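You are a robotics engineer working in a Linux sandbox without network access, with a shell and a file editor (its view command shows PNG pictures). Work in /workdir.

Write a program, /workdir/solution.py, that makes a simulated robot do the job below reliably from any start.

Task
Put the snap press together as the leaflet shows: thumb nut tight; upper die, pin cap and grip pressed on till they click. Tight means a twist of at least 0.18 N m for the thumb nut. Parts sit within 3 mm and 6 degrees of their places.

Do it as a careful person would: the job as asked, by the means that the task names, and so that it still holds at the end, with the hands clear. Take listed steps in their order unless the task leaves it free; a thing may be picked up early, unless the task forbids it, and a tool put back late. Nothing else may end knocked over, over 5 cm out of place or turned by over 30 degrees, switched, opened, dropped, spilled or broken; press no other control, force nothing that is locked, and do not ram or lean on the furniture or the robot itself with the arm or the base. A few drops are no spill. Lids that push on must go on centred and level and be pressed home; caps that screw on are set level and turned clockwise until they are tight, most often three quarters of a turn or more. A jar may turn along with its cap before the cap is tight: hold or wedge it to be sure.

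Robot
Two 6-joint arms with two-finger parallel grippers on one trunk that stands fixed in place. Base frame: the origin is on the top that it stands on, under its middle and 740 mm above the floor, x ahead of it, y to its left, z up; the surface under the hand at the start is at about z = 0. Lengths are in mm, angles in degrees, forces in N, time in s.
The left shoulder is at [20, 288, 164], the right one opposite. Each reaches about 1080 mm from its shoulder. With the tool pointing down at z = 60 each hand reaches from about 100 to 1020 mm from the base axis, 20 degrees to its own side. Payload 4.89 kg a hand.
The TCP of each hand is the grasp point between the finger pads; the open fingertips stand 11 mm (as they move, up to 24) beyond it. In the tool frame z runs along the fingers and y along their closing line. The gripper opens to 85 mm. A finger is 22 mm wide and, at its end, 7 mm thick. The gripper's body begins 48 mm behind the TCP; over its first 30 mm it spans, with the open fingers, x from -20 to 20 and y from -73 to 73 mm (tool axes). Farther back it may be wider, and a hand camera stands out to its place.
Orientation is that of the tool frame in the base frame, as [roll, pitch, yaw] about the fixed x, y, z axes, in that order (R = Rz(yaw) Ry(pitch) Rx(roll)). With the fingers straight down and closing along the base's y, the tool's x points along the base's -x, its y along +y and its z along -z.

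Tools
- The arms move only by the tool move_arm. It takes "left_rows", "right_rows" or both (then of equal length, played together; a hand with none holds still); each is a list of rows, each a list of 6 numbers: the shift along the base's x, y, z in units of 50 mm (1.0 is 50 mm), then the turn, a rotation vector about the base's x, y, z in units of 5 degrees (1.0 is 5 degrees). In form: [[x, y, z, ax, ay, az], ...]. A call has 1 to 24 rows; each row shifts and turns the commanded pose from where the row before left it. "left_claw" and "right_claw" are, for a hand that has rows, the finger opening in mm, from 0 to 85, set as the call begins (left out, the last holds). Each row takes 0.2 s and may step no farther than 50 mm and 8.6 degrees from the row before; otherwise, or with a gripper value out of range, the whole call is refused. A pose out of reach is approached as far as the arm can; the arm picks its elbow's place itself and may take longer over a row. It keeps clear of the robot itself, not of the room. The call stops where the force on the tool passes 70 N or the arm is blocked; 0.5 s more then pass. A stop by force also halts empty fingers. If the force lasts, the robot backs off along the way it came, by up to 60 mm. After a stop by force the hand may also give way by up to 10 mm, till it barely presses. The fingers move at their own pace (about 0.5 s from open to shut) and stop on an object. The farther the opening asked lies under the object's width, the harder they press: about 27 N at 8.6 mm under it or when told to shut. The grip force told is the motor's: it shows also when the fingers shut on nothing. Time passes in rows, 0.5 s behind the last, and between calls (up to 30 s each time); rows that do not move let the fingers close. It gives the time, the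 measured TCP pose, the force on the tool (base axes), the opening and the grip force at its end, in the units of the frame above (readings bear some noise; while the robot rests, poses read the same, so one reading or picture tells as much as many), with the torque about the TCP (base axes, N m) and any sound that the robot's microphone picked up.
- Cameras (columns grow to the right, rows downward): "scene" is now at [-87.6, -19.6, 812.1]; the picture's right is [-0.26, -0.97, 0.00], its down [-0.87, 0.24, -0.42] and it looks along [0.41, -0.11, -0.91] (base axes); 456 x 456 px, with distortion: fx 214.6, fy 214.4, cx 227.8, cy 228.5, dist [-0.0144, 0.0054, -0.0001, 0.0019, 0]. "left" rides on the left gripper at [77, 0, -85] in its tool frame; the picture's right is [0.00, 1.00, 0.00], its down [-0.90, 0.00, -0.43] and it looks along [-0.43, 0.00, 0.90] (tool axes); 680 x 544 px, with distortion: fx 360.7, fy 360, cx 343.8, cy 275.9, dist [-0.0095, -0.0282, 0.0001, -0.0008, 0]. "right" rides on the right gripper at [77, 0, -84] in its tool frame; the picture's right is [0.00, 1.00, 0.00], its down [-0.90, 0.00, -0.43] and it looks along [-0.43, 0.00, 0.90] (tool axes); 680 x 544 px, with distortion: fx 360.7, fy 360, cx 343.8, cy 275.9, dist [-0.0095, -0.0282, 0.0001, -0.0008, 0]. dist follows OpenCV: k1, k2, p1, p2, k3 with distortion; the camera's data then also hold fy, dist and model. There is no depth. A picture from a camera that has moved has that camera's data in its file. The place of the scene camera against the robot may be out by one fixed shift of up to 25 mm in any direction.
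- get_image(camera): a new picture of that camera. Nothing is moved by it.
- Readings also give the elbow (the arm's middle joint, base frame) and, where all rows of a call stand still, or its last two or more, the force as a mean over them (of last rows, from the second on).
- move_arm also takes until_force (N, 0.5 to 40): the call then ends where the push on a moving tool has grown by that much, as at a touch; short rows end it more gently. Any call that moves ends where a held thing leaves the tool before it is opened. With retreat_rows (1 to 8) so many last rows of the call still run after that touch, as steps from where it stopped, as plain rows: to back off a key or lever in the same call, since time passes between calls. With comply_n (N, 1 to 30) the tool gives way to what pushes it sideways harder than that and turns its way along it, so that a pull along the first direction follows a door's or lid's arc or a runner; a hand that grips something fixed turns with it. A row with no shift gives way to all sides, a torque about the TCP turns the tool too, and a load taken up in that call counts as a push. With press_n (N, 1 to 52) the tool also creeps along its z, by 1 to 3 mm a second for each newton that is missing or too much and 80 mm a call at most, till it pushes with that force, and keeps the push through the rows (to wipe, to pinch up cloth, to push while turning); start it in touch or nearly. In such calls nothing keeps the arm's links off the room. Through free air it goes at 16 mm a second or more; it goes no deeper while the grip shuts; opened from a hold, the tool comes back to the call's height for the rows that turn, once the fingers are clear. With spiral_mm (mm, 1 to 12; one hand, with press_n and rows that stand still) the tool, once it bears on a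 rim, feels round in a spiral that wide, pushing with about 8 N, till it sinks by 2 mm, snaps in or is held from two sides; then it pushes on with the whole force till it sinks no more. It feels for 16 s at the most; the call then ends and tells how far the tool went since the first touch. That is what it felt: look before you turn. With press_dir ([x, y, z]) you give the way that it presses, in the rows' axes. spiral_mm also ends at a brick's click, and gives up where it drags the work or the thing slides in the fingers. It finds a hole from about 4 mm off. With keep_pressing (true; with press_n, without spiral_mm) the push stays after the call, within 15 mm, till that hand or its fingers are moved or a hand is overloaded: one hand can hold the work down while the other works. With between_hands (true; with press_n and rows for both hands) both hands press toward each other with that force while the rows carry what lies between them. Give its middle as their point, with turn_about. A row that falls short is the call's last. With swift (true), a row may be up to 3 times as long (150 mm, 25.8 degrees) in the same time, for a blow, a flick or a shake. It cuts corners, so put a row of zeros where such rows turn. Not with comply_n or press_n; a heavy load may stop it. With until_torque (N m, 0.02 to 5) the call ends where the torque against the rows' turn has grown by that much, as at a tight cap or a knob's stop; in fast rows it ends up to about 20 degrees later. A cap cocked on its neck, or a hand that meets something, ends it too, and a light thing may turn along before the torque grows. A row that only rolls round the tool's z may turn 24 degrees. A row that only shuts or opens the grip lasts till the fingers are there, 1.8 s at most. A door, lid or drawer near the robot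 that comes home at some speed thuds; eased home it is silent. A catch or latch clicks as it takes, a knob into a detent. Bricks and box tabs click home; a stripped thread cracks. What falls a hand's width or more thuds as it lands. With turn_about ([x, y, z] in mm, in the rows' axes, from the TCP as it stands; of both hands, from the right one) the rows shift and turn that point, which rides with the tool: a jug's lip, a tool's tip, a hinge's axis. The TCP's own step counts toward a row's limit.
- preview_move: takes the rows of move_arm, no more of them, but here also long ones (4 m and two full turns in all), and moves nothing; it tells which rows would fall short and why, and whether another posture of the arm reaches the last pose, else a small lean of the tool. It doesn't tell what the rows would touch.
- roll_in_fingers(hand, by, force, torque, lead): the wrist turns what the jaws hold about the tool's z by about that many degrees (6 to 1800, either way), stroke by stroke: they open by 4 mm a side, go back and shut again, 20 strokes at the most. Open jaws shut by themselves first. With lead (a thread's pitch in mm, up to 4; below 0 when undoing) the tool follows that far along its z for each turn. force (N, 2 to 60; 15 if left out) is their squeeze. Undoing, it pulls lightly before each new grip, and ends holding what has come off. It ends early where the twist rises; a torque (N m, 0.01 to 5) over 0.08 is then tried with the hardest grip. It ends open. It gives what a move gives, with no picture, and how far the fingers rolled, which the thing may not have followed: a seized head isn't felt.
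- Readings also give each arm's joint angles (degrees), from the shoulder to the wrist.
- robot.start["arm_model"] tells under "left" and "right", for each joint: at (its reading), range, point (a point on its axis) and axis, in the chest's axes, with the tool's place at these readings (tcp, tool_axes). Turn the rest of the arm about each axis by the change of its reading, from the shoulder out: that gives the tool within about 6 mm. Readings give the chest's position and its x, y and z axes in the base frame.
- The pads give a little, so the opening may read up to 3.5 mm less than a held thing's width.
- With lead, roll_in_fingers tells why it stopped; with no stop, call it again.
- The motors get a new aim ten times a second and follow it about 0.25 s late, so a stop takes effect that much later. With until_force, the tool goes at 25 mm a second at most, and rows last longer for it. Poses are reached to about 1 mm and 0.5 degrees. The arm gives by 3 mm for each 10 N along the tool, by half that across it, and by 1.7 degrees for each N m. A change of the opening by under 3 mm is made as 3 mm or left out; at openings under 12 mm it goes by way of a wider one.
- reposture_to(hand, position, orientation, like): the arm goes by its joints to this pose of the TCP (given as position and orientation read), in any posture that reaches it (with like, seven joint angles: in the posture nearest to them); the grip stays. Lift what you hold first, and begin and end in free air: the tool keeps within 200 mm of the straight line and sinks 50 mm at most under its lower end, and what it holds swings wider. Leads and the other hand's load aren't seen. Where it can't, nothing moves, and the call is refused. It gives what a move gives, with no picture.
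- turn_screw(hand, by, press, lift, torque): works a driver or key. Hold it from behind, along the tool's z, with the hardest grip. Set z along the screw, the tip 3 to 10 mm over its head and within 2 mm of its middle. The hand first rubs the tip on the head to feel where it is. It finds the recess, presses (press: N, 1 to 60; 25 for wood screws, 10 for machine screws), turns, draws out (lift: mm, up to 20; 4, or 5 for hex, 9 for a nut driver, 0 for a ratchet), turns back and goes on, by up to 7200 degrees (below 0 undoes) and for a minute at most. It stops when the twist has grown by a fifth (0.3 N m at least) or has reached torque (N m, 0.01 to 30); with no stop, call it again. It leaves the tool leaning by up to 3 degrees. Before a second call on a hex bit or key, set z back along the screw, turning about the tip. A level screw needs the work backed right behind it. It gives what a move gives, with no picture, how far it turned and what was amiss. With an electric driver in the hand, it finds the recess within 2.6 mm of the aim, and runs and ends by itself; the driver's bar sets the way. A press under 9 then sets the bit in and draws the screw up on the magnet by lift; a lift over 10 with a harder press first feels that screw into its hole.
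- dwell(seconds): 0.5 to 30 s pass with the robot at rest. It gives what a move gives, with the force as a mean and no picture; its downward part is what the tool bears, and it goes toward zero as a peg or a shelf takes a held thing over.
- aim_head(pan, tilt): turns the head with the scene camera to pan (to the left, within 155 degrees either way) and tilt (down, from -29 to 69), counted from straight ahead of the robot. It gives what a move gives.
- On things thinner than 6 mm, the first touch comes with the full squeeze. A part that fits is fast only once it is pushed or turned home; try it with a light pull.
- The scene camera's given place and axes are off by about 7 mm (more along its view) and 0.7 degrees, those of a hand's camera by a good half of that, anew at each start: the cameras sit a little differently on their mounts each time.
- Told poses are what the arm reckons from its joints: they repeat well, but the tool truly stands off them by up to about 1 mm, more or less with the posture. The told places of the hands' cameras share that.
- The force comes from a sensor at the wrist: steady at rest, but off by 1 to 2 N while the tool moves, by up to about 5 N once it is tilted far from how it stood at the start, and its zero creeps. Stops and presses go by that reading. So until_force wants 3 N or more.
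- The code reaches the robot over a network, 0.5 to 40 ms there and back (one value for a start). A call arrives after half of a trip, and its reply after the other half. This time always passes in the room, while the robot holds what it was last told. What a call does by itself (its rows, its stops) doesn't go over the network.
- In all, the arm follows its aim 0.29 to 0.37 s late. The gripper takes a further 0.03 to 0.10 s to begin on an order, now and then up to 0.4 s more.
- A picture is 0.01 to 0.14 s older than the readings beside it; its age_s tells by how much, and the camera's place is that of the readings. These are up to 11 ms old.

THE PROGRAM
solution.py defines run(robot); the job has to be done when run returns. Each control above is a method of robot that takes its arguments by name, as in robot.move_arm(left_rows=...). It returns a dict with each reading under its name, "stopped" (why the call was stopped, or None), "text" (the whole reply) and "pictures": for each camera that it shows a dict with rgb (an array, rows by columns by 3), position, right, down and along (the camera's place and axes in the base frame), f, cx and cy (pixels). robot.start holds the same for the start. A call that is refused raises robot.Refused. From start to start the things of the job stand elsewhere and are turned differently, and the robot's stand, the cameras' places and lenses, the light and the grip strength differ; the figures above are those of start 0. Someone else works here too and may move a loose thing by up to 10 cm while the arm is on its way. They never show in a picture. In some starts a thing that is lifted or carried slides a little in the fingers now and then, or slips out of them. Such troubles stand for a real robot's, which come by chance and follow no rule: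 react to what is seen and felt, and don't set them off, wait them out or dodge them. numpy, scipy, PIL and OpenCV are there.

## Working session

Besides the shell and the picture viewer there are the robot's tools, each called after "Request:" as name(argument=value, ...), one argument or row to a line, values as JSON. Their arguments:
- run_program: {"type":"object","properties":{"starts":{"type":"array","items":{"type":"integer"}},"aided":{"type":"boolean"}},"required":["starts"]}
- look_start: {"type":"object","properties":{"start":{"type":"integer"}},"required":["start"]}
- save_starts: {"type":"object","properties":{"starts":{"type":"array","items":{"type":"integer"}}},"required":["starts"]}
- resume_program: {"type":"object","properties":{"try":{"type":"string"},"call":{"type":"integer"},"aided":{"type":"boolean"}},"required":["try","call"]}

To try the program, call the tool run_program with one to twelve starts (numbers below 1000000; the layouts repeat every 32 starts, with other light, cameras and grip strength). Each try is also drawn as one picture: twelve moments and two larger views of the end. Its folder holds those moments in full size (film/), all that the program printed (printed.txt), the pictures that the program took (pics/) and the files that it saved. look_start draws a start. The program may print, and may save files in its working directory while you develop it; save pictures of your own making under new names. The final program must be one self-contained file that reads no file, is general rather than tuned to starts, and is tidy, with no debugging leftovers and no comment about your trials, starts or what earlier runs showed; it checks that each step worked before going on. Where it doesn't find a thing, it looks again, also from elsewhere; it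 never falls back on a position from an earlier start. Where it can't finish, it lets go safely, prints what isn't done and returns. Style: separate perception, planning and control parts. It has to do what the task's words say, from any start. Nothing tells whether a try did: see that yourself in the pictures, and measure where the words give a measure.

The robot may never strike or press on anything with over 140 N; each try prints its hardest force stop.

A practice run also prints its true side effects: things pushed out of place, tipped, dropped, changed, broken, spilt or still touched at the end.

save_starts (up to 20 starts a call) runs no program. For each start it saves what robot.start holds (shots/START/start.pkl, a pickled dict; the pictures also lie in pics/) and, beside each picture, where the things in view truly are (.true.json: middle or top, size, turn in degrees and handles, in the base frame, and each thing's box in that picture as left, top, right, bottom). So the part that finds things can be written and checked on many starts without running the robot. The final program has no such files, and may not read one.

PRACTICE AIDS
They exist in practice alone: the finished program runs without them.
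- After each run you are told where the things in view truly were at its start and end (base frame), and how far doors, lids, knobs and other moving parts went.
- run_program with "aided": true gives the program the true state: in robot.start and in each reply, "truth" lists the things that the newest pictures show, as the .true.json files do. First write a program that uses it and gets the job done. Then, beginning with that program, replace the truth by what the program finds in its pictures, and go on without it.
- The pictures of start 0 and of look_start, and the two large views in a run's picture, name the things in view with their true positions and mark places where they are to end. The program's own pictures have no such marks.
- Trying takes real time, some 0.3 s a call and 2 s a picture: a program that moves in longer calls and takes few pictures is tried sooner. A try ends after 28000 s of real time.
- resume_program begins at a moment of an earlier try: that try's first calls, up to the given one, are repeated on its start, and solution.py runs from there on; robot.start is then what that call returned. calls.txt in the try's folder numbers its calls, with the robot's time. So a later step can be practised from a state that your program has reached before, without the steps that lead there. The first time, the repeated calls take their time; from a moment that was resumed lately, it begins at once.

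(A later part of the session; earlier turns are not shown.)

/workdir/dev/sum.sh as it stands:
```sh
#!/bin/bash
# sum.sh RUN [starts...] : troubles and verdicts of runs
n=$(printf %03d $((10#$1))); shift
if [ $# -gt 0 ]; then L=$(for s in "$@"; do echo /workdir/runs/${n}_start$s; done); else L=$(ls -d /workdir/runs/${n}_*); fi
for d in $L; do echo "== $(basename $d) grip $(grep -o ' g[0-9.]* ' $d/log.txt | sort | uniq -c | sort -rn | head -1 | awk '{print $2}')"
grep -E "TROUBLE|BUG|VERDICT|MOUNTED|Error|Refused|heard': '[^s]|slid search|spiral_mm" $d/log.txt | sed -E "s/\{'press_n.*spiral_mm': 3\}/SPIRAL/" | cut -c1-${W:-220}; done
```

Request:
run_program(
  starts=[96,99,102,107,119,124,108,103,117,109,127,114],
  aided=true,
)

```text
start 96: the simulator could not run this start; take another

start 99: the program ran to its end; ended at 1954 s after 1250 calls; force stops 0; side effects: none; picture: runs/044_start99/film.png
truly, at the start (base frame, mm): lower die middle [390.0, 230.0, 31.0], turned 90.0 degrees; edge guide middle [369.0, -247.0, 24.0], turned 176.0 degrees; guide bushing middle [219.0, 359.0, 19.0], turned -100.0 degrees; return spring middle [345.0, 197.0, 21.0], turned -155.0 degrees; ram middle [390.0, 320.0, 53.0], turned 90.0 degrees; press lever middle [407.0, -247.0, 40.0], turned -94.0 degrees; pivot pin middle [257.0, -181.0, 34.0], turned 86.0 degrees; thumb nut middle [333.0, 262.0, 16.0], turned 122.0 degrees; upper die middle [270.0, 230.0, 16.0], turned 90.0 degrees; lever grip middle [373.0, -367.0, 19.0], turned 46.0 degrees; press leaflet middle [569.0, -216.0, 133.0], turned -89.0 degrees; small neck band middle [500.0, 347.0, 2.0], its own corners [[465.0, 268.0, 1.0], [531.0, 267.0, 1.0], [534.0, 268.0, 2.0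], [468.0, 268.0, 3.0]], 56% lying open; grey cardigan middle [295.0, 559.0, 28.0], its own corners (two of the hem, then the upper outer ends) [[303.0, 633.0, 3.0], [365.0, 480.0, 3.0], [294.0, 504.0, 5.0], [238.0, 561.0, 2.0]], the middle of its top edge [353.0, 586.0, 2.0], 16% lying open; press frame middle [330.0, 30.0, 98.0], turned -90.0 degrees; small parts board middle [330.0, 275.0, 15.0], turned -90.0 degrees; stand foot middle [460.0, -20.0, 781.0], turned -90.0 degrees
truly, at the end (base frame, mm): lower die middle [390.0, 230.0, 31.0], turned 90.0 degrees; edge guide middle [369.0, -247.0, 24.0], turned 176.0 degrees; guide bushing middle [219.0, 359.0, 19.0], turned -100.0 degrees; return spring middle [345.0, 197.0, 21.0], turned -155.0 degrees; ram middle [390.0, 320.0, 53.0], turned 90.0 degrees; press lever middle [407.0, -247.0, 40.0], turned -94.0 degrees; pivot pin middle [257.0, -181.0, 34.0], turned 86.0 degrees; thumb nut middle [333.0, 262.0, 16.0], turned 122.0 degrees; upper die middle [270.0, 230.0, 16.0], turned 90.0 degrees; pin cap middle [270.0, -243.0, 15.0], turned 42.0 degrees; lever grip middle [373.0, -367.0, 19.0], turned 46.0 degrees; grey cardigan middle [295.0, 559.0, 28.0], its own corners (two of the hem, then the upper outer ends) [[303.0, 633.0, 3.0], [365.0, 480.0, 3.0], [294.0, 504.0, 5.0], [238.0, 561.0, 2.0]], the middle of its top edge [353.0, 586.0, 2.0], 16% lying open; small neck band middle [501.0, 347.0, 2.0], its own corners [[466.0, 268.0, 1.0], [532.0, 267.0, 1.0], [534.0, 268.0, 2.0], [468.0, 267.0, 3.0]], 56% lying open; press frame middle [330.0, 30.0, 98.0], turned -90.0 degrees; small parts board middle [330.0, 275.0, 15.0], turned -90.0 degrees; press leaflet middle [569.0, -216.0, 133.0], turned -89.0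 degrees
Trouble('the edge guide is not to be found')

start 102: the program ran to its end; ended at 1325 s after 826 calls; force stops 0; side effects: none; picture: runs/044_start102/film.png
truly, at the start (base frame, mm): lower die middle [390.0, 180.0, 31.0], turned 90.0 degrees; edge guide middle [376.0, -300.0, 29.0], turned -4.0 degrees; guide bushing middle [339.0, 337.0, 19.0], turned -150.0 degrees; return spring middle [454.0, 157.0, 10.0], turned -85.0 degrees; ram middle [390.0, 270.0, 53.0], turned 90.0 degrees; press lever middle [415.0, -280.0, 40.0], turned -90.0 degrees; pivot pin middle [260.0, -225.0, 34.0], turned 90.0 degrees; thumb nut middle [228.0, 270.0, 12.0], turned 64.0 degrees; upper die middle [270.0, 180.0, 16.0], turned 90.0 degrees; pin cap middle [259.0, -382.0, 15.0], turned 89.0 degrees; lever grip middle [319.0, -421.0, 17.0], turned -20.0 degrees; press leaflet middle [594.0, -275.0, 133.0], turned -94.0 degrees; small neck band middle [500.0, 297.0, 2.0], its own corners [[465.0, 218.0, 1.0], [531.0, 217.0, 1.0], [534.0, 218.0, 2.0], [468.0, 218.0, 3.0]], 56% lying open; lever board middle [340.0, -295.0, 15.0], turned -90.0 degrees; press frame middle [330.0, -20.0, 98.0], turned -90.0 degrees
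truly, at the end (base frame, mm): lower die middle [330.0, -55.0, 44.0], turned 51.0 degrees; edge guide middle [324.0, -16.0, 41.0], turned -90.0 degrees; guide bushing middle [330.0, -56.0, 121.0], turned 150.0 degrees; return spring middle [330.0, -55.0, 147.0], turned 41.0 degrees; ram middle [330.0, -55.0, 125.0], turned 71.0 degrees; press lever middle [330.0, -60.0, 192.0], turned -89.0 degrees; pivot pin middle [327.0, 9.0, 180.0], turned 90.0 degrees; thumb nut middle [259.0, -16.0, 42.0], turned -176.0 degrees; pin cap middle [352.0, 9.0, 180.0], turned -90.0 degrees; lever grip middle [331.0, -136.0, 199.0], turned 26.0 degrees; press leaflet middle [594.0, -275.0, 133.0], turned -94.0 degrees; small neck band middle [500.0, 297.0, 2.0], its own corners [[465.0, 218.0, 1.0], [531.0, 217.0, 1.0], [534.0, 218.0, 2.0], [468.0, 218.0, 3.0]], 56% lying open; orange shorts middle [275.0, -545.0, 42.0], its own corners (two of the hem, then the upper outer ends) [[227.0, -517.0, 1.0], [261.0, -601.0, 1.0], [313.0, -569.0, 4.0], [312.0, -520.0, 1.0]], the middle of its top edge [349.0, -525.0, 2.0], 19% lying open; grey cardigan middle [295.0, 509.0, 28.0], its own corners (two of the hem, then the upper outer ends) [[303.0, 583.0, 3.0], [365.0, 430.0, 3.0], [294.0, 454.0, 5.0], [238.0, 511.0, 2.0]], the middle of its top edge [353.0, 536.0, 2.0], 16% lying open

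start 107: the program ran to its end; ended at 1510 s after 899 calls; force stops 0; side effects: none; picture: runs/044_start107/film.png
truly, at the start (base frame, mm): lower die middle [390.0, 130.0, 31.0], turned 90.0 degrees; edge guide middle [379.0, -366.0, 25.0], turned -1.0 degrees; guide bushing middle [259.0, 280.0, 19.0], turned -45.0 degrees; return spring middle [420.0, 67.0, 13.0], turned -24.0 degrees; ram middle [390.0, 220.0, 53.0], turned 90.0 degrees; press lever middle [419.0, -337.0, 40.0], turned -90.0 degrees; pivot pin middle [264.0, -283.0, 34.0], turned 90.0 degrees; thumb nut middle [239.0, 171.0, 16.0], turned -54.0 degrees; pin cap middle [264.0, -382.0, 15.0], turned 159.0 degrees; lever grip middle [309.0, -324.0, 20.0], turned 3.0 degrees; press leaflet middle [571.0, -267.0, 133.0], turned -90.0 degrees; small neck band middle [500.0, 247.0, 2.0], its own corners [[465.0, 168.0, 1.0], [531.0, 167.0, 1.0], [534.0, 168.0, 2.0], [468.0, 168.0, 3.0]], 56% lying open; press frame middle [330.0, -70.0, 98.0], turned -90.0 degrees; lever board middle [344.0, -353.0, 15.0], turned -90.0 degrees; small parts board middle [330.0, 175.0, 15.0], turned -90.0 degrees
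truly, at the end (base frame, mm): lower die middle [329.0, -105.0, 44.0], turned 39.0 degrees; edge guide middle [324.0, -66.0, 41.0], turned -89.0 degrees; guide bushing middle [329.0, -105.0, 121.0], turned -95.0 degrees; return spring middle [329.0, -105.0, 147.0], turned -14.0 degrees; ram middle [330.0, -105.0, 125.0], turned 50.0 degrees; press lever middle [329.0, -109.0, 192.0], turned -89.0 degrees; pivot pin middle [326.0, -40.0, 180.0], turned 90.0 degrees; thumb nut middle [258.0, -66.0, 42.0], turned -81.0 degrees; pin cap middle [351.0, -40.0, 180.0], turned -90.0 degrees; lever grip middle [330.0, -185.0, 199.0], turned 54.0 degrees; press leaflet middle [571.0, -267.0, 133.0], turned -90.0 degrees; small neck band middle [500.0, 247.0, 2.0], its own corners [[465.0, 168.0, 1.0], [531.0, 167.0, 1.0], [534.0, 168.0, 2.0], [468.0, 168.0, 3.0]], 56% lying open; orange shorts middle [275.0, -595.0, 42.0], its own corners (two of the hem, then the upper outer ends) [[227.0, -567.0, 1.0], [261.0, -651.0, 1.0], [313.0, -619.0, 4.0], [312.0, -570.0, 1.0]], the middle of its top edge [349.0, -575.0, 2.0], 19% lying open; grey cardigan middle [295.0, 459.0, 28.0], its own corners (two of the hem, then the upper outer ends) [[303.0, 533.0, 3.0], [365.0, 380.0, 3.0], [294.0, 404.0, 5.0], [238.0, 461.0, 2.0]], the middle of its top edge [353.0, 486.0, 2.0], 16% lying open

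start 119: the program ran to its end; ended at 1491 s after 891 calls; force stops 0; side effects: none; picture: runs/044_start119/film.png
truly, at the start (base frame, mm): lower die middle [391.0, 238.0, 31.0], turned 93.0 degrees; edge guide middle [343.0, -263.0, 29.0], turned -22.0 degrees; guide bushing middle [200.0, 354.0, 13.0], turned 92.0 degrees; return spring middle [444.0, 316.0, 10.0], turned 91.0 degrees; ram middle [385.0, 328.0, 53.0], turned 93.0 degrees; press lever middle [414.0, -225.0, 40.0], turned -87.0 degrees; pivot pin middle [257.0, -178.0, 34.0], turned 93.0 degrees; thumb nut middle [262.0, 295.0, 16.0], turned -63.0 degrees; upper die middle [271.0, 231.0, 16.0], turned 93.0 degrees; pin cap middle [260.0, -248.0, 15.0], turned 93.0 degrees; lever grip middle [263.0, -318.0, 44.0], turned 93.0 degrees; press leaflet middle [602.0, -154.0, 133.0], turned -87.0 degrees; small neck band middle [500.0, 347.0, 2.0], its own corners [[465.0, 268.0, 1.0], [531.0, 267.0, 1.0], [534.0, 268.0, 2.0], [468.0, 268.0, 3.0]], 56% lying open; press frame middle [330.0, 30.0, 98.0], turned -90.0 degrees; lever board middle [340.0, -244.0, 15.0], turned -87.0 degrees; stand foot middle [460.0, -20.0, 781.0], turned -90.0 degrees
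truly, at the end (base frame, mm): lower die middle [328.0, -5.0, 44.0], turned 101.0 degrees; edge guide middle [323.0, 35.0, 41.0], turned -90.0 degrees; guide bushing middle [328.0, -6.0, 121.0], turned 57.0 degrees; return spring middle [329.0, -6.0, 147.0], turned 119.0 degrees; press lever middle [329.0, -8.0, 192.0], turned -90.0 degrees; pivot pin middle [327.0, 61.0, 180.0], turned 90.0 degrees; thumb nut middle [259.0, 35.0, 42.0], turned 156.0 degrees; pin cap middle [352.0, 61.0, 180.0], turned -90.0 degrees; lever grip middle [329.0, -84.0, 199.0], turned 171.0 degrees; reel board middle [440.0, 460.0, 776.0], turned -90.0 degrees; thimble middle [568.0, 465.0, 779.0], turned 90.0 degrees; top parts board middle [640.0, 460.0, 769.0], turned -90.0 degrees; cotton reel middle [405.0, 460.0, 791.0], turned 90.0 degrees; pincushion middle [595.0, 530.0, 791.0], turned 90.0 degrees; cotton reel middle [405.0, 526.0, 791.0], turned 90.0 degrees; cotton reel middle [405.0, 394.0, 791.0], turned 90.0 degrees

start 124: the program ran to its end; ended at 1420 s after 892 calls; force stops 0; side effects: none; picture: runs/044_start124/film.png
truly, at the start (base frame, mm): lower die middle [390.0, 191.0, 31.0], turned 95.0 degrees; edge guide middle [340.0, -300.0, 29.0], turned 0.0 degrees; guide bushing middle [341.0, 212.0, 27.0], turned 121.0 degrees; return spring middle [428.0, 133.0, 10.0], turned 7.0 degrees; ram middle [382.0, 280.0, 53.0], turned 95.0 degrees; press lever middle [415.0, -280.0, 40.0], turned -90.0 degrees; pivot pin middle [260.0, -225.0, 34.0], turned 90.0 degrees; thumb nut middle [255.0, 319.0, 10.0], turned 12.0 degrees; upper die middle [271.0, 180.0, 16.0], turned 95.0 degrees; pin cap middle [295.0, -341.0, 15.0], turned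 -19.0 degrees; lever grip middle [252.0, -445.0, 12.0], turned -128.0 degrees; press leaflet middle [614.0, -180.0, 133.0], turned -91.0 degrees; small neck band middle [500.0, 297.0, 2.0], its own corners [[465.0, 218.0, 1.0], [531.0, 217.0, 1.0], [534.0, 218.0, 2.0], [468.0, 218.0, 3.0]], 56% lying open; lever board middle [340.0, -295.0, 15.0], turned -90.0 degrees; small parts board middle [327.0, 230.0, 15.0], turned -85.0 degrees; press frame middle [330.0, -20.0, 98.0], turned -90.0 degrees
truly, at the end (base frame, mm): lower die middle [329.0, -56.0, 44.0], turned 110.0 degrees; edge guide middle [324.0, -15.0, 41.0], turned -90.0 degrees; guide bushing middle [329.0, -56.0, 121.0], turned 84.0 degrees; return spring middle [329.0, -57.0, 147.0], turned 58.0 degrees; ram middle [330.0, -56.0, 125.0], turned 46.0 degrees; press lever middle [329.0, -62.0, 192.0], turned -90.0 degrees; pivot pin middle [327.0, 8.0, 180.0], turned 90.0 degrees; thumb nut middle [259.0, -16.0, 42.0], turned -60.0 degrees; upper die middle [330.0, -56.0, 78.0], turned 41.0 degrees; pin cap middle [352.0, 9.0, 180.0], turned 90.0 degrees; lever grip middle [329.0, -138.0, 199.0], turned -42.0 degrees; small neck band middle [500.0, 297.0, 2.0], its own corners [[465.0, 218.0, 1.0], [531.0, 217.0, 1.0], [534.0, 218.0, 2.0], [468.0, 218.0, 3.0]], 56% lying open; press leaflet middle [614.0, -180.0, 133.0], turned -91.0 degrees; orange shorts middle [275.0, -545.0, 42.0], its own corners (two of the hem, then the upper outer ends) [[227.0, -517.0, 1.0], [261.0, -601.0, 1.0], [313.0, -569.0, 4.0], [312.0, -520.0, 1.0]], the middle of its top edge [349.0, -525.0, 2.0], 19% lying open; grey cardigan middle [295.0, 509.0, 28.0], its own corners (two of the hem, then the upper outer ends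) [[303.0, 583.0, 3.0], [365.0, 430.0, 3.0], [294.0, 454.0, 5.0], [238.0, 511.0, 2.0]], the middle of its top edge [353.0, 536.0, 2.0], 16% lying open

start 108: the program ran to its end; ended at 1281 s after 791 calls; force stops 0; side effects: none; picture: runs/044_start108/film.png
truly, at the start (base frame, mm): lower die middle [390.0, 230.0, 31.0], turned 90.0 degrees; edge guide middle [308.0, -190.0, 25.0], turned 170.0 degrees; guide bushing middle [303.0, 391.0, 19.0], turned -155.0 degrees; return spring middle [434.0, 172.0, 13.0], turned -141.0 degrees; ram middle [390.0, 320.0, 53.0], turned 90.0 degrees; press lever middle [415.0, -230.0, 40.0], turned -90.0 degrees; pivot pin middle [260.0, -175.0, 34.0], turned 90.0 degrees; thumb nut middle [249.0, 271.0, 16.0], turned 41.0 degrees; upper die middle [270.0, 230.0, 16.0], turned 90.0 degrees; pin cap middle [301.0, -378.0, 7.0], turned 81.0 degrees; press leaflet middle [588.0, -168.0, 133.0], turned -96.0 degrees; small neck band middle [500.0, 348.0, 2.0], its own corners [[465.0, 268.0, 1.0], [531.0, 268.0, 1.0], [534.0, 269.0, 2.0], [468.0, 268.0, 3.0]], 56% lying open; press frame middle [330.0, 30.0, 98.0], turned -90.0 degrees; lever board middle [340.0, -245.0, 15.0], turned -90.0 degrees; small parts board middle [330.0, 275.0, 15.0], turned -90.0 degrees; grey cardigan middle [295.0, 559.0, 28.0], its own corners (two of the hem, then the upper outer ends) [[303.0, 633.0, 3.0], [365.0, 480.0, 3.0], [294.0, 504.0, 5.0], [238.0, 561.0, 2.0]], the middle of its top edge [352.0, 586.0, 2.0], 16% lying open
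truly, at the end (base frame, mm): lower die middle [329.0, -5.0, 44.0], turned 90.0 degrees; edge guide middle [324.0, 35.0, 41.0], turned -90.0 degrees; guide bushing middle [329.0, -5.0, 121.0], turned 140.0 degrees; return spring middle [329.0, -6.0, 147.0], turned -160.0 degrees; ram middle [329.0, -6.0, 125.0], turned 50.0 degrees; press lever middle [329.0, -8.0, 192.0], turned -90.0 degrees; pivot pin middle [327.0, 61.0, 180.0], turned 91.0 degrees; thumb nut middle [259.0, 35.0, 42.0], turned -92.0 degrees; pin cap middle [352.0, 61.0, 181.0], turned -96.0 degrees; lever grip middle [330.0, -84.0, 199.0], turned -38.0 degrees; press leaflet middle [588.0, -168.0, 133.0], turned -96.0 degrees; small neck band middle [500.0, 348.0, 2.0], its own corners [[465.0, 268.0, 1.0], [531.0, 268.0, 1.0], [534.0, 269.0, 2.0], [468.0, 268.0, 3.0]], 56% lying open; orange shorts middle [275.0, -495.0, 42.0], its own corners (two of the hem, then the upper outer ends) [[227.0, -467.0, 1.0], [262.0, -551.0, 1.0], [313.0, -519.0, 4.0], [312.0, -469.0, 1.0]], the middle of its top edge [349.0, -475.0, 2.0], 19% lying open; grey cardigan middle [295.0, 559.0, 28.0], its own corners (two of the hem, then the upper outer ends) [[303.0, 633.0, 3.0], [365.0, 480.0, 3.0], [294.0, 504.0, 5.0], [238.0, 561.0, 2.0]], the middle of its top edge [352.0, 586.0, 2.0], 16% lying open

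start 103: the program ran to its end; ended at 1330 s after 856 calls; force stops 0; side effects: none; picture: runs/044_start103/film.png
truly, at the start (base frame, mm): lower die middle [390.0, 230.0, 31.0], turned 90.0 degrees; edge guide middle [340.0, -250.0, 29.0], turned 0.0 degrees; guide bushing middle [204.0, 358.0, 13.0], turned -121.0 degrees; return spring middle [372.0, 172.0, 13.0], turned -99.0 degrees; ram middle [390.0, 320.0, 53.0], turned 90.0 degrees; press lever middle [415.0, -230.0, 40.0], turned -90.0 degrees; pivot pin middle [260.0, -175.0, 34.0], turned 90.0 degrees; thumb nut middle [352.0, 375.0, 8.0], turned 26.0 degrees; upper die middle [270.0, 230.0, 16.0], turned 90.0 degrees; pin cap middle [251.0, -221.0, 15.0], turned -132.0 degrees; lever grip middle [314.0, -401.0, 12.0], turned -85.0 degrees; press frame middle [330.0, 30.0, 98.0], turned -90.0 degrees; small neck band middle [500.0, 347.0, 2.0], its own corners [[465.0, 268.0, 1.0], [531.0, 267.0, 1.0], [534.0, 268.0, 2.0], [468.0, 268.0, 3.0]], 56% lying open; grey cardigan middle [295.0, 559.0, 28.0], its own corners (two of the hem, then the upper outer ends) [[303.0, 633.0, 3.0], [365.0, 480.0, 3.0], [294.0, 504.0, 5.0], [238.0, 561.0, 2.0]], the middle of its top edge [353.0, 586.0, 2.0], 16% lying open; press leaflet middle [607.0, -220.0, 133.0], turned -89.0 degrees; small parts board middle [330.0, 275.0, 15.0], turned -90.0 degrees
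truly, at the end (base frame, mm): lower die middle [328.0, -5.0, 44.0], turned 58.0 degrees; edge guide middle [324.0, 35.0, 41.0], turned -90.0 degrees; guide bushing middle [328.0, -5.0, 121.0], turned -172.0 degrees; return spring middle [328.0, -5.0, 147.0], turned -60.0 degrees; ram middle [328.0, -5.0, 125.0], turned 39.0 degrees; press lever middle [328.0, -11.0, 192.0], turned -91.0 degrees; pivot pin middle [327.0, 59.0, 180.0], turned 90.0 degrees; thumb nut middle [258.0, 35.0, 42.0], turned -95.0 degrees; upper die middle [328.0, -5.0, 78.0], turned 8.0 degrees; pin cap middle [351.0, 59.0, 180.0], turned -90.0 degrees; lever grip middle [327.0, -87.0, 199.0], turned -129.0 degrees; press leaflet middle [607.0, -220.0, 133.0], turned -89.0 degrees; small neck band middle [500.0, 347.0, 2.0], its own corners [[465.0, 268.0, 1.0], [531.0, 267.0, 1.0], [534.0, 268.0, 2.0], [468.0, 268.0, 3.0]], 56% lying open; orange shorts middle [275.0, -495.0, 42.0], its own corners (two of the hem, then the upper outer ends) [[227.0, -467.0, 1.0], [261.0, -551.0, 1.0], [313.0, -519.0, 4.0], [312.0, -470.0, 1.0]], the middle of its top edge [349.0, -475.0, 2.0], 19% lying open; grey cardigan middle [295.0, 559.0, 28.0], its own corners (two of the hem, then the upper outer ends) [[303.0, 633.0, 3.0], [365.0, 480.0, 3.0], [294.0, 504.0, 5.0], [238.0, 561.0, 2.0]], the middle of its top edge [353.0, 586.0, 2.0], 16% lying open

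start 117: the program ran to its end; ended at 1550 s after 1160 calls; force stops 0; side effects: none; picture: runs/044_start117/film.png
truly, at the start (base frame, mm): lower die middle [395.0, 80.0, 31.0], turned 90.0 degrees; edge guide middle [340.0, -390.0, 29.0], turned 7.0 degrees; guide bushing middle [228.0, 237.0, 19.0], turned 157.0 degrees; return spring middle [431.0, 230.0, 10.0], turned -26.0 degrees; ram middle [395.0, 170.0, 53.0], turned 90.0 degrees; press lever middle [412.0, -360.0, 40.0], turned -83.0 degrees; pivot pin middle [251.0, -325.0, 34.0], turned 97.0 degrees; thumb nut middle [301.0, 215.0, 12.0], turned -180.0 degrees; pin cap middle [300.0, -400.0, 15.0], turned 8.0 degrees; press leaflet middle [598.0, -362.0, 133.0], turned -88.0 degrees; small neck band middle [500.0, 198.0, 2.0], its own corners [[465.0, 118.0, 1.0], [531.0, 118.0, 1.0], [534.0, 119.0, 2.0], [468.0, 118.0, 3.0]], 56% lying open; small parts board middle [335.0, 124.0, 15.0], turned -90.0 degrees; lever board middle [339.0, -385.0, 15.0], turned -83.0 degrees; press frame middle [330.0, -120.0, 98.0], turned -90.0 degrees
truly, at the end (base frame, mm): lower die middle [395.0, 80.0, 31.0], turned 90.0 degrees; edge guide middle [326.0, -114.0, 40.0], turned -90.0 degrees; guide bushing middle [228.0, 237.0, 19.0], turned 157.0 degrees; return spring middle [431.0, 230.0, 10.0], turned -26.0 degrees; ram middle [395.0, 170.0, 53.0], turned 90.0 degrees; press lever middle [412.0, -360.0, 40.0], turned -83.0 degrees; thumb nut middle [301.0, 215.0, 12.0], turned -180.0 degrees; upper die middle [275.0, 79.0, 16.0], turned 90.0 degrees; pin cap middle [300.0, -400.0, 15.0], turned 8.0 degrees; lever grip middle [311.0, -510.0, 17.0], turned -167.0 degrees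; small neck band middle [500.0, 198.0, 2.0], its own corners [[465.0, 118.0, 1.0], [531.0, 118.0, 1.0], [534.0, 119.0, 2.0], [468.0, 118.0, 3.0]], 56% lying open; orange shorts middle [275.0, -645.0, 42.0], its own corners (two of the hem, then the upper outer ends) [[227.0, -617.0, 1.0], [262.0, -701.0, 1.0], [313.0, -669.0, 4.0], [312.0, -619.0, 1.0]], the middle of its top edge [349.0, -625.0, 2.0], 19% lying open; small parts board middle [335.0, 124.0, 15.0], turned -90.0 degrees; lever board middle [339.0, -385.0, 15.0], turned -83.0 degrees; press frame middle [330.0, -120.0, 98.0], turned -90.0 degrees; press leaflet middle [598.0, -362.0, 133.0], turned -88.0 degrees
Trouble('the thumb nut is not to be found')

start 109: the program ran to its end; ended at 1350 s after 834 calls; force stops 0; side effects: none; picture: runs/044_start109/film.png
truly, at the start (base frame, mm): lower die middle [390.0, 80.0, 31.0], turned 90.0 degrees; edge guide middle [344.0, -408.0, 29.0], turned -5.0 degrees; guide bushing middle [241.0, 173.0, 27.0], turned -135.0 degrees; return spring middle [443.0, 214.0, 13.0], turned -123.0 degrees; ram middle [390.0, 170.0, 53.0], turned 90.0 degrees; press lever middle [421.0, -395.0, 40.0], turned -95.0 degrees; pivot pin middle [271.0, -327.0, 34.0], turned 85.0 degrees; thumb nut middle [311.0, 220.0, 9.0], turned -137.0 degrees; press leaflet middle [601.0, -352.0, 133.0], turned -93.0 degrees; small neck band middle [500.0, 197.0, 2.0], its own corners [[465.0, 118.0, 1.0], [531.0, 117.0, 1.0], [534.0, 118.0, 2.0], [468.0, 118.0, 3.0]], 56% lying open; small parts board middle [330.0, 125.0, 15.0], turned -90.0 degrees; lever board middle [345.0, -403.0, 15.0], turned -95.0 degrees; press frame middle [330.0, -120.0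, 98.0], turned -90.0 degrees
truly, at the end (base frame, mm): lower die middle [329.0, -155.0, 44.0], turned 70.0 degrees; edge guide middle [324.0, -116.0, 41.0], turned -90.0 degrees; guide bushing middle [330.0, -156.0, 121.0], turned -128.0 degrees; return spring middle [329.0, -156.0, 147.0], turned -160.0 degrees; ram middle [330.0, -156.0, 125.0], turned 81.0 degrees; press lever middle [330.0, -159.0, 192.0], turned -90.0 degrees; pivot pin middle [327.0, -90.0, 180.0], turned 90.0 degrees; thumb nut middle [259.0, -116.0, 42.0], turned 62.0 degrees; upper die middle [330.0, -156.0, 78.0], turned 42.0 degrees; pin cap middle [352.0, -90.0, 180.0], turned 90.0 degrees; lever grip middle [330.0, -235.0, 199.0], turned -180.0 degrees; press leaflet middle [601.0, -352.0, 133.0], turned -93.0 degrees; small neck band middle [500.0, 197.0, 2.0], its own corners [[465.0, 118.0, 1.0], [531.0, 117.0, 1.0], [534.0, 118.0, 2.0], [468.0, 118.0, 3.0]], 56% lying open; orange shorts middle [275.0, -646.0, 42.0], its own corners (two of the hem, then the upper outer ends) [[227.0, -617.0, 1.0], [261.0, -701.0, 1.0], [313.0, -669.0, 4.0], [312.0, -620.0, 1.0]], the middle of its top edge [349.0, -625.0, 2.0], 19% lying open; grey cardigan middle [295.0, 409.0, 28.0], its own corners (two of the hem, then the upper outer ends) [[303.0, 483.0, 3.0], [365.0, 330.0, 3.0], [294.0, 354.0, 5.0], [238.0, 411.0, 2.0]], the middle of its top edge [353.0, 436.0, 2.0], 16% lying open

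start 127: the program ran to its end; ended at 1329 s after 817 calls; force stops 0; side effects: none; picture: runs/044_start127/film.png
truly, at the start (base frame, mm): lower die middle [397.0, 220.0, 31.0], turned 87.0 degrees; edge guide middle [363.0, -324.0, 24.0], turned -4.0 degrees; guide bushing middle [260.0, 330.0, 27.0], turned 59.0 degrees; return spring middle [381.0, 368.0, 13.0], turned 98.0 degrees; ram middle [402.0, 310.0, 53.0], turned 87.0 degrees; press lever middle [415.0, -230.0, 40.0], turned -90.0 degrees; pivot pin middle [260.0, -175.0, 34.0], turned 90.0 degrees; thumb nut middle [283.0, 398.0, 8.0], turned -30.0 degrees; lever grip middle [290.0, -336.0, 20.0], turned 87.0 degrees; press leaflet middle [596.0, -223.0, 133.0], turned -92.0 degrees; small neck band middle [500.0, 347.0, 2.0], its own corners [[465.0, 268.0, 1.0], [531.0, 267.0, 1.0], [534.0, 268.0, 2.0], [468.0, 268.0, 3.0]], 56% lying open; press frame middle [330.0, 30.0, 98.0], turned -90.0 degrees; grey cardigan middle [295.0, 559.0, 28.0], its own corners (two of the hem, then the upper outer ends) [[303.0, 633.0, 3.0], [365.0, 480.0, 3.0], [294.0, 504.0, 5.0], [238.0, 561.0, 2.0]], the middle of its top edge [353.0, 586.0, 2.0], 16% lying open; small parts board middle [340.0, 268.0, 15.0], turned -93.0 degrees
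truly, at the end (base frame, mm): lower die middle [329.0, -5.0, 44.0], turned 60.0 degrees; edge guide middle [325.0, 35.0, 41.0], turned -90.0 degrees; guide bushing middle [330.0, -5.0, 121.0], turned 39.0 degrees; return spring middle [330.0, -6.0, 147.0], turned 29.0 degrees; ram middle [330.0, -5.0, 125.0], turned 87.0 degrees; press lever middle [330.0, -8.0, 192.0], turned -90.0 degrees; pivot pin middle [327.0, 61.0, 180.0], turned 92.0 degrees; thumb nut middle [259.0, 35.0, 42.0], turned 161.0 degrees; pin cap middle [352.0, 61.0, 181.0], turned 92.0 degrees; lever grip middle [330.0, -84.0, 199.0], turned 107.0 degrees; press leaflet middle [596.0, -223.0, 133.0], turned -92.0 degrees; small neck band middle [500.0, 347.0, 2.0], its own corners [[465.0, 268.0, 1.0], [531.0, 267.0, 1.0], [534.0, 268.0, 2.0], [468.0, 268.0, 3.0]], 56% lying open; orange shorts middle [275.0, -495.0, 42.0], its own corners (two of the hem, then the upper outer ends) [[227.0, -467.0, 1.0], [261.0, -551.0, 1.0], [313.0, -519.0, 4.0], [312.0, -470.0, 1.0]], the middle of its top edge [349.0, -475.0, 2.0], 19% lying open; grey cardigan middle [295.0, 559.0, 28.0], its own corners (two of the hem, then the upper outer ends) [[303.0, 633.0, 3.0], [365.0, 480.0, 3.0], [294.0, 504.0, 5.0], [238.0, 561.0, 2.0]], the middle of its top edge [353.0, 586.0, 2.0], 16% lying open

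start 114: the program ran to its end; ended at 1418 s after 839 calls; force stops 0; side effects: none; picture: runs/044_start114/film.png
truly, at the start (base frame, mm): lower die middle [390.0, 230.0, 31.0], turned 90.0 degrees; edge guide middle [339.0, -375.0, 15.0], turned 100.0 degrees; guide bushing middle [309.0, 313.0, 27.0], turned 13.0 degrees; return spring middle [303.0, 239.0, 21.0], turned -77.0 degrees; ram middle [390.0, 320.0, 53.0], turned 90.0 degrees; press lever middle [415.0, -230.0, 40.0], turned -90.0 degrees; pivot pin middle [260.0, -175.0, 34.0], turned 90.0 degrees; thumb nut middle [216.0, 344.0, 8.0], turned 127.0 degrees; upper die middle [270.0, 230.0, 16.0], turned 90.0 degrees; pin cap middle [333.0, -234.0, 15.0], turned 49.0 degrees; lever grip middle [299.0, -290.0, 20.0], turned 34.0 degrees; press leaflet middle [569.0, -208.0, 133.0], turned -90.0 degrees; press frame middle [330.0, 30.0, 98.0], turned -90.0 degrees; small neck band middle [500.0, 347.0, 2.0], its own corners [[465.0, 268.0, 1.0], [531.0, 267.0, 1.0], [534.0, 268.0, 2.0], [468.0, 268.0, 3.0]], 56% lying open; grey cardigan middle [295.0, 559.0, 28.0], its own corners (two of the hem, then the upper outer ends) [[303.0, 633.0, 3.0], [365.0, 480.0, 3.0], [294.0, 504.0, 5.0], [238.0, 561.0, 2.0]], the middle of its top edge [353.0, 586.0, 2.0], 16% lying open; small parts board middle [330.0, 275.0, 15.0], turned -90.0 degrees
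truly, at the end (base frame, mm): lower die middle [328.0, -4.0, 44.0], turned 44.0 degrees; edge guide middle [324.0, 35.0, 41.0], turned -91.0 degrees; guide bushing middle [329.0, -5.0, 121.0], turned -38.0 degrees; return spring middle [329.0, -5.0, 147.0], turned -110.0 degrees; ram middle [329.0, -4.0, 125.0], turned 91.0 degrees; press lever middle [329.0, -12.0, 192.0], turned -90.0 degrees; pivot pin middle [327.0, 59.0, 180.0], turned 90.0 degrees; thumb nut middle [259.0, 35.0, 42.0], turned -3.0 degrees; pin cap middle [351.0, 59.0, 180.0], turned 91.0 degrees; lever grip middle [328.0, -87.0, 199.0], turned 129.0 degrees; press leaflet middle [569.0, -208.0, 133.0], turned -90.0 degrees; small neck band middle [500.0, 347.0, 2.0], its own corners [[465.0, 268.0, 1.0], [531.0, 267.0, 1.0], [534.0, 268.0, 2.0], [468.0, 268.0, 3.0]], 56% lying open; orange shorts middle [275.0, -495.0, 42.0], its own corners (two of the hem, then the upper outer ends) [[227.0, -467.0, 1.0], [261.0, -551.0, 1.0], [313.0, -519.0, 4.0], [312.0, -470.0, 1.0]], the middle of its top edge [349.0, -475.0, 2.0], 19% lying open; grey cardigan middle [295.0, 559.0, 28.0], its own corners (two of the hem, then the upper outer ends) [[303.0, 633.0, 3.0], [365.0, 480.0, 3.0], [294.0, 504.0, 5.0], [238.0, 561.0, 2.0]], the middle of its top edge [353.0, 586.0, 2.0], 16% lying open
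```

```bash
cd /workdir; cp -r src /tmp/src_bak7; ls runs | grep 044; W=330 dev/sum.sh 44 102 107 119 124 108 103 109 127 114
```

```text
044_start102
044_start103
044_start107
044_start108
044_start109
044_start114
044_start117
044_start119
044_start124
044_start127
044_start99
== 044_start102 grip g42.1
#708 t1150    [move_arm] SPIRAL r:p[372.2   9.7 187.6] F[ 5.  -2.  11.4] T[-0.11  0.14  0.09] o19.5 g42.1 stop= {'the right tool went since the first touch': [-0.4, -1.9, -0.2]}
#763 t1228   slid search 2s [ 0.68 -0.53 -0.78  0.02  0.01 -0.02]
#771 t1241 TROUBLE lever grip : the left hand has missed the press @ ['step', 'mount', 'press_home', 'brace'] l:[332.3  47.9 183. ] h-106 t84 camup o0.0 F[-2.7 -4.2  3.7] r:[ 335.5 -178.8  234.3] h-144 t24 camdn o23.0 F[ 0.1 -0.9 -0.6]
#796 t1280   slid search 2s [-0.44 -0.28 -0.24 -0.03  0.27  0.11]
#825 t1325 MOUNTED 11
#826 t1325 VERDICT press [329.0, -21.0, 98.0] -89.0 {'guide': 0.1, 'b nut': 1.3, 'r die': 1.1, 'shing': 0.6, 'pring': 1.1, 'ram': 1.1, 'lever': 0.6, 't pin': 0.7, 'n cap': 1.0, ' grip': 1.0}
== 044_start107 grip g39.7
#76 t136 TROUBLE edge guide : the edge guide didn't come with the fingers @ ['step', 'mount', 'fetch', 'pick'] l:[499.4 364.6 399.8] h-90 t0 camdn o85.2 F[ 0.1 -0.3 -0.6] r:[ 372.3 -435.3   94.3] h163 t1 camdn o36.0 F[ 0.4  0.2 -0.6]
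#138 t271 TROUBLE edge guide : the left hand touched something on its way @ ['step', 'mount', 'fetch', 'pick', 'creep'] l:[302.6 145.8  39.5] h91 t30 camup o14.5 F[2.9 0.  0. ] r:[ 499.8 -498.8  399.8] h90 t0 camup o12.8 F[ 0.2  0.4 -0.6]
#413 t773   slid search 2s [ 0.36  0.07  0.22 -0.03  0.34 -0.06]
#752 t1253   slid search 2s [ 0.6   0.21  2.32 -0.17 -1.66 -0.19]
#755 t1269    [move_arm] SPIRAL r:p[286.  -44.2 188.6] F[-1.8 -3.3 -4. ] T[ 0.49 -0.56  0.18] o18.8 g39.7 stop=stopped in row 2 (right hand): it sank and bears again, or is held from two sides; the commanded pose is now the measured one {'the right tool went since the first touch': [0.8, -1.0, -2.2]}
#816 t1378    [move_arm] SPIRAL r:p[372.4 -37.8 188.8] F[-1.2  6.2  3. ] T[-0.2  -0.54  0.56] o20.0 g39.7 stop=stopped in row 2 (right hand): it sank and bears again, or is held from two sides; the commanded pose is now the measured one {'the right tool went since the first touch': [-3.9, -2.9, 3.1]}
#871 t1468   slid search 2s [-1.61  0.5  -1.36  0.03  0.24  0.31]
#898 t1510 MOUNTED 11
#899 t1510 VERDICT press [328.0, -71.0, 98.0] -90.0 {'guide': 1.0, 'b nut': 0.3, 'r die': 2.2, 'shing': 1.5, 'pring': 1.4, 'ram': 2.2, 'lever': 1.8, 't pin': 0.5, 'n cap': 0.5, ' grip': 2.0}
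== 044_start119 grip g43.9
#301 t557   slid search 2s [ 0.94 -0.06 -0.77  0.02  0.35  0.03]
#420 t770    [move_arm] {} r:p[368.3 -68.4 372.8] F[7.1 1.5 0.4] T[-0.07 -0.26  0.99] o0.0 g34.1 stop=stopped in row 11 (right hand): the held thing left the tool; the commanded pose is now the measured one {'heard': 'thud'}
#420 t770 TROUBLE return spring : the part has slipped out of the fingers @ ['step', 'mount', 'line_up', 'travel', 'goes', 'crosses', 'follow', 'play', 'drive'] l:[500.  458.2 400.2] h64 t0 camdn o85.2 F[1.  0.4 0.1] r:[368.3 -68.4 372.8] h120 t101 camdn o0.0 F[7.1 1.5 0.4]
#532 t932   slid search 2s [ 0.2  -0.34 -1.17  0.12 -0.43  0.  ]
#569 t1010 TROUBLE upper die : the part has slipped out of the fingers @ ['step', 'mount', 'fetch', 'lay_down', 'travel', 'goes', 'crosses', 'follow', 'play', 'drive'] l:[282.7 244.   63.5] h-138 t43 camdn o0.0 F[1.7 0.5 0.9] r:[407.9 -27.2 222.7] h165 t60 camup o85.2 F[ 2.1 -0.1  1. ]
#753 t1279   slid search 2s [-0.44 -0.65 -1.71  0.42  1.83  0.68]
#890 t1491 MOUNTED 11
#891 t1491 VERDICT press [329.0, 30.0, 98.0] -90.0 {'guide': 1.0, 'b nut': 0.3, 'r die': 1.4, 'shing': 1.5, 'pring': 1.0, 'ram': 1.4, 'lever': 1.5, 't pin': 0.5, 'n cap': 0.5, ' grip': 0.0}
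== 044_start124 grip g26.0
#62 t86 TROUBLE edge guide : there is no way to take the edge guide @ ['step', 'mount', 'fetch', 'next_move', 'next_move', 'next_move'] l:[499.9 410.4 399.3] h-27 t0 camdn o85.1 F[-0.1  0.4 -0.7] r:[ 367.3 -192.6   72.7] h-105 t55 camup o85.1 F[ 1.4 -1.6  3.3]
#78 t132 TROUBLE edge guide : there is no way to take the edge guide @ ['step', 'mount', 'fetch', 'next_move', 'next_move', 'next_move'] l:[311.   59.6 299.1] h-75 t20 camdn o85.1 F[-0.2  0.2 -1.1] r:[ 339.6 -328.4  137.3] h90 t25 camdn o85.1 F[-1.7  0.7 -1.3]
#775 t1233   slid search 2s [-0.69 -1.47 -0.97  0.46  2.86  1.84]
#786 t1259    [move_arm] SPIRAL r:p[372.2  10.5 185.2] F[0.5 1.3 3.5] T[ 0.14 -0.32 -0.22] o19.5 g25.5 stop=stopped in row 2 (right hand): it sank and bears again, or is held from two sides; the commanded pose is now the measured one {'the right tool went since the first touch': [-0.1, -3.1, 0.0]}
#891 t1420 MOUNTED 11
#892 t1420 VERDICT press [329.0, -21.0, 98.0] -90.0 {'guide': 1.0, 'b nut': 0.3, 'r die': 1.0, 'shing': 0.4, 'pring': 1.0, 'ram': 1.0, 'lever': 1.5, 't pin': 1.5, 'n cap': 0.5, ' grip': 3.0}
== 044_start108 grip g25.5
#306 t567   slid search 2s [ 1.02  0.06 -1.03 -0.04  0.05 -0.06]
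#533 t907   slid search 2s [-0.92  0.28 -1.38 -0.07  0.64 -0.18]
#790 t1281 MOUNTED 11
#791 t1281 VERDICT press [329.0, 30.0, 98.0] -90.0 {'guide': 0.0, 'b nut': 0.3, 'r die': 1.0, 'shing': 0.4, 'pring': 1.0, 'ram': 1.0, 'lever': 1.5, 't pin': 0.5, 'n cap': 1.1, ' grip': 1.0}
== 044_start103 grip g30.5
#69 t113 TROUBLE edge guide : the right hand touched something on its way @ ['step', 'mount', 'fetch', 'pick', 'creep'] l:[499.1 466.6 399.6] h-90 t0 camup o85.2 F[-0.2 -0.2 -0.4] r:[ 354.  -276.6   49.5] h90 t30 camdn o14.7 F[-0.1 -0.8  1.3]
#324 t558   slid search 2s [-0.32  0.07 -0.18 -0.03 -0.44 -0.07]
#406 t693   slid search 3s [-0.67  0.24  1.    0.06 -2.01  0.13]
#587 t960   slid search 2s [ 1.82 -0.12  0.53  0.07 -1.37  0.03]
#812 t1265   slid search 3s [ 0.85  0.24  0.55  0.02 -0.47 -0.57]
#827 t1286   slid search 2s [-0.2   0.2   0.01 -0.33  4.46  0.36]
#855 t1330 MOUNTED 11
#856 t1330 VERDICT press [328.0, 30.0, 98.0] -90.0 {'guide': 1.0, 'b nut': 0.3, 'r die': 0.0, 'shing': 0.4, 'pring': 0.0, 'ram': 0.0, 'lever': 1.5, 't pin': 1.8, 'n cap': 1.5, ' grip': 3.2}
== 044_start109 grip g30.9
#69 t119 TROUBLE edge guide : the right hand touched something on its way @ ['step', 'mount', 'fetch', 'pick', 'creep'] l:[499.6 311.5 399.5] h-180 t0 camup o85.1 F[-0.1  0.2 -0.3] r:[ 354.7 -437.5   49.5] h83 t30 camdn o15.5 F[-0.9  1.3  0.9]
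#581 t971   slid search 2s [-0.35 -0.   -2.3   0.02  1.06 -0.02]
#833 t1350 MOUNTED 11
#834 t1350 VERDICT press [329.0, -121.0, 98.0] -90.0 {'guide': 0.0, 'b nut': 0.3, 'r die': 1.0, 'shing': 1.1, 'pring': 0.0, 'ram': 1.0, 'lever': 1.8, 't pin': 0.5, 'n cap': 0.5, ' grip': 1.0}
== 044_start127 grip g25.6
#92 t157   slid search 3s [ 1.06  0.81  0.75 -0.66 -0.53  0.4 ]
#135 t228   slid search 2s [0.85 0.07 0.51 0.02 0.25 0.01]
#298 t549   slid search 2s [-0.24 -0.05 -0.42  0.02  0.28  0.03]
#372 t678 TROUBLE return spring : the return spring has been moved @ ['step', 'mount', 'fetch', 'pick'] l:[380.1 366.7  71.8] h80 t0 camdn o31.1 F[ 0.  -0.6  0. ] r:[390.7 -67.  163.9] h135 t60 camup o84.7 F[-2.3 -1.8 -2.7]
#558 t955   slid search 4s [ 0.58  0.15 -2.87 -0.02  0.77 -0.13]
#816 t1329 MOUNTED 11
#817 t1329 VERDICT press [329.0, 30.0, 98.0] -90.0 {'guide': 1.0, 'b nut': 0.3, 'r die': 1.0, 'shing': 1.1, 'pring': 1.4, 'ram': 1.0, 'lever': 1.8, 't pin': 0.5, 'n cap': 1.1, ' grip': 1.0}
== 044_start114 grip g39.7
#318 t607 TROUBLE lower die : the lower die can't be lined up as it is held @ ['step', 'mount', 'line_up'] l:[333.6 -19.7  82.2] h110 t60 camup o18.7 F[-1.4  3.7 -0.9] r:[263.5 -24.7 158.4] h16 t45 camdn o85.3 F[ 2.  -0.2 -1.4]
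#701 t1200   slid search 2s [ 0.05 -0.2  -0.51 -0.04  0.34 -0.06]
#838 t1418 MOUNTED 11
#839 t1418 VERDICT press [329.0, 30.0, 98.0] -90.0 {'guide': 0.0, 'b nut': 0.3, 'r die': 1.0, 'shing': 0.4, 'pring': 0.0, 'ram': 1.0, 'lever': 2.5, 't pin': 1.5, 'n cap': 1.8, ' grip': 3.2}
```

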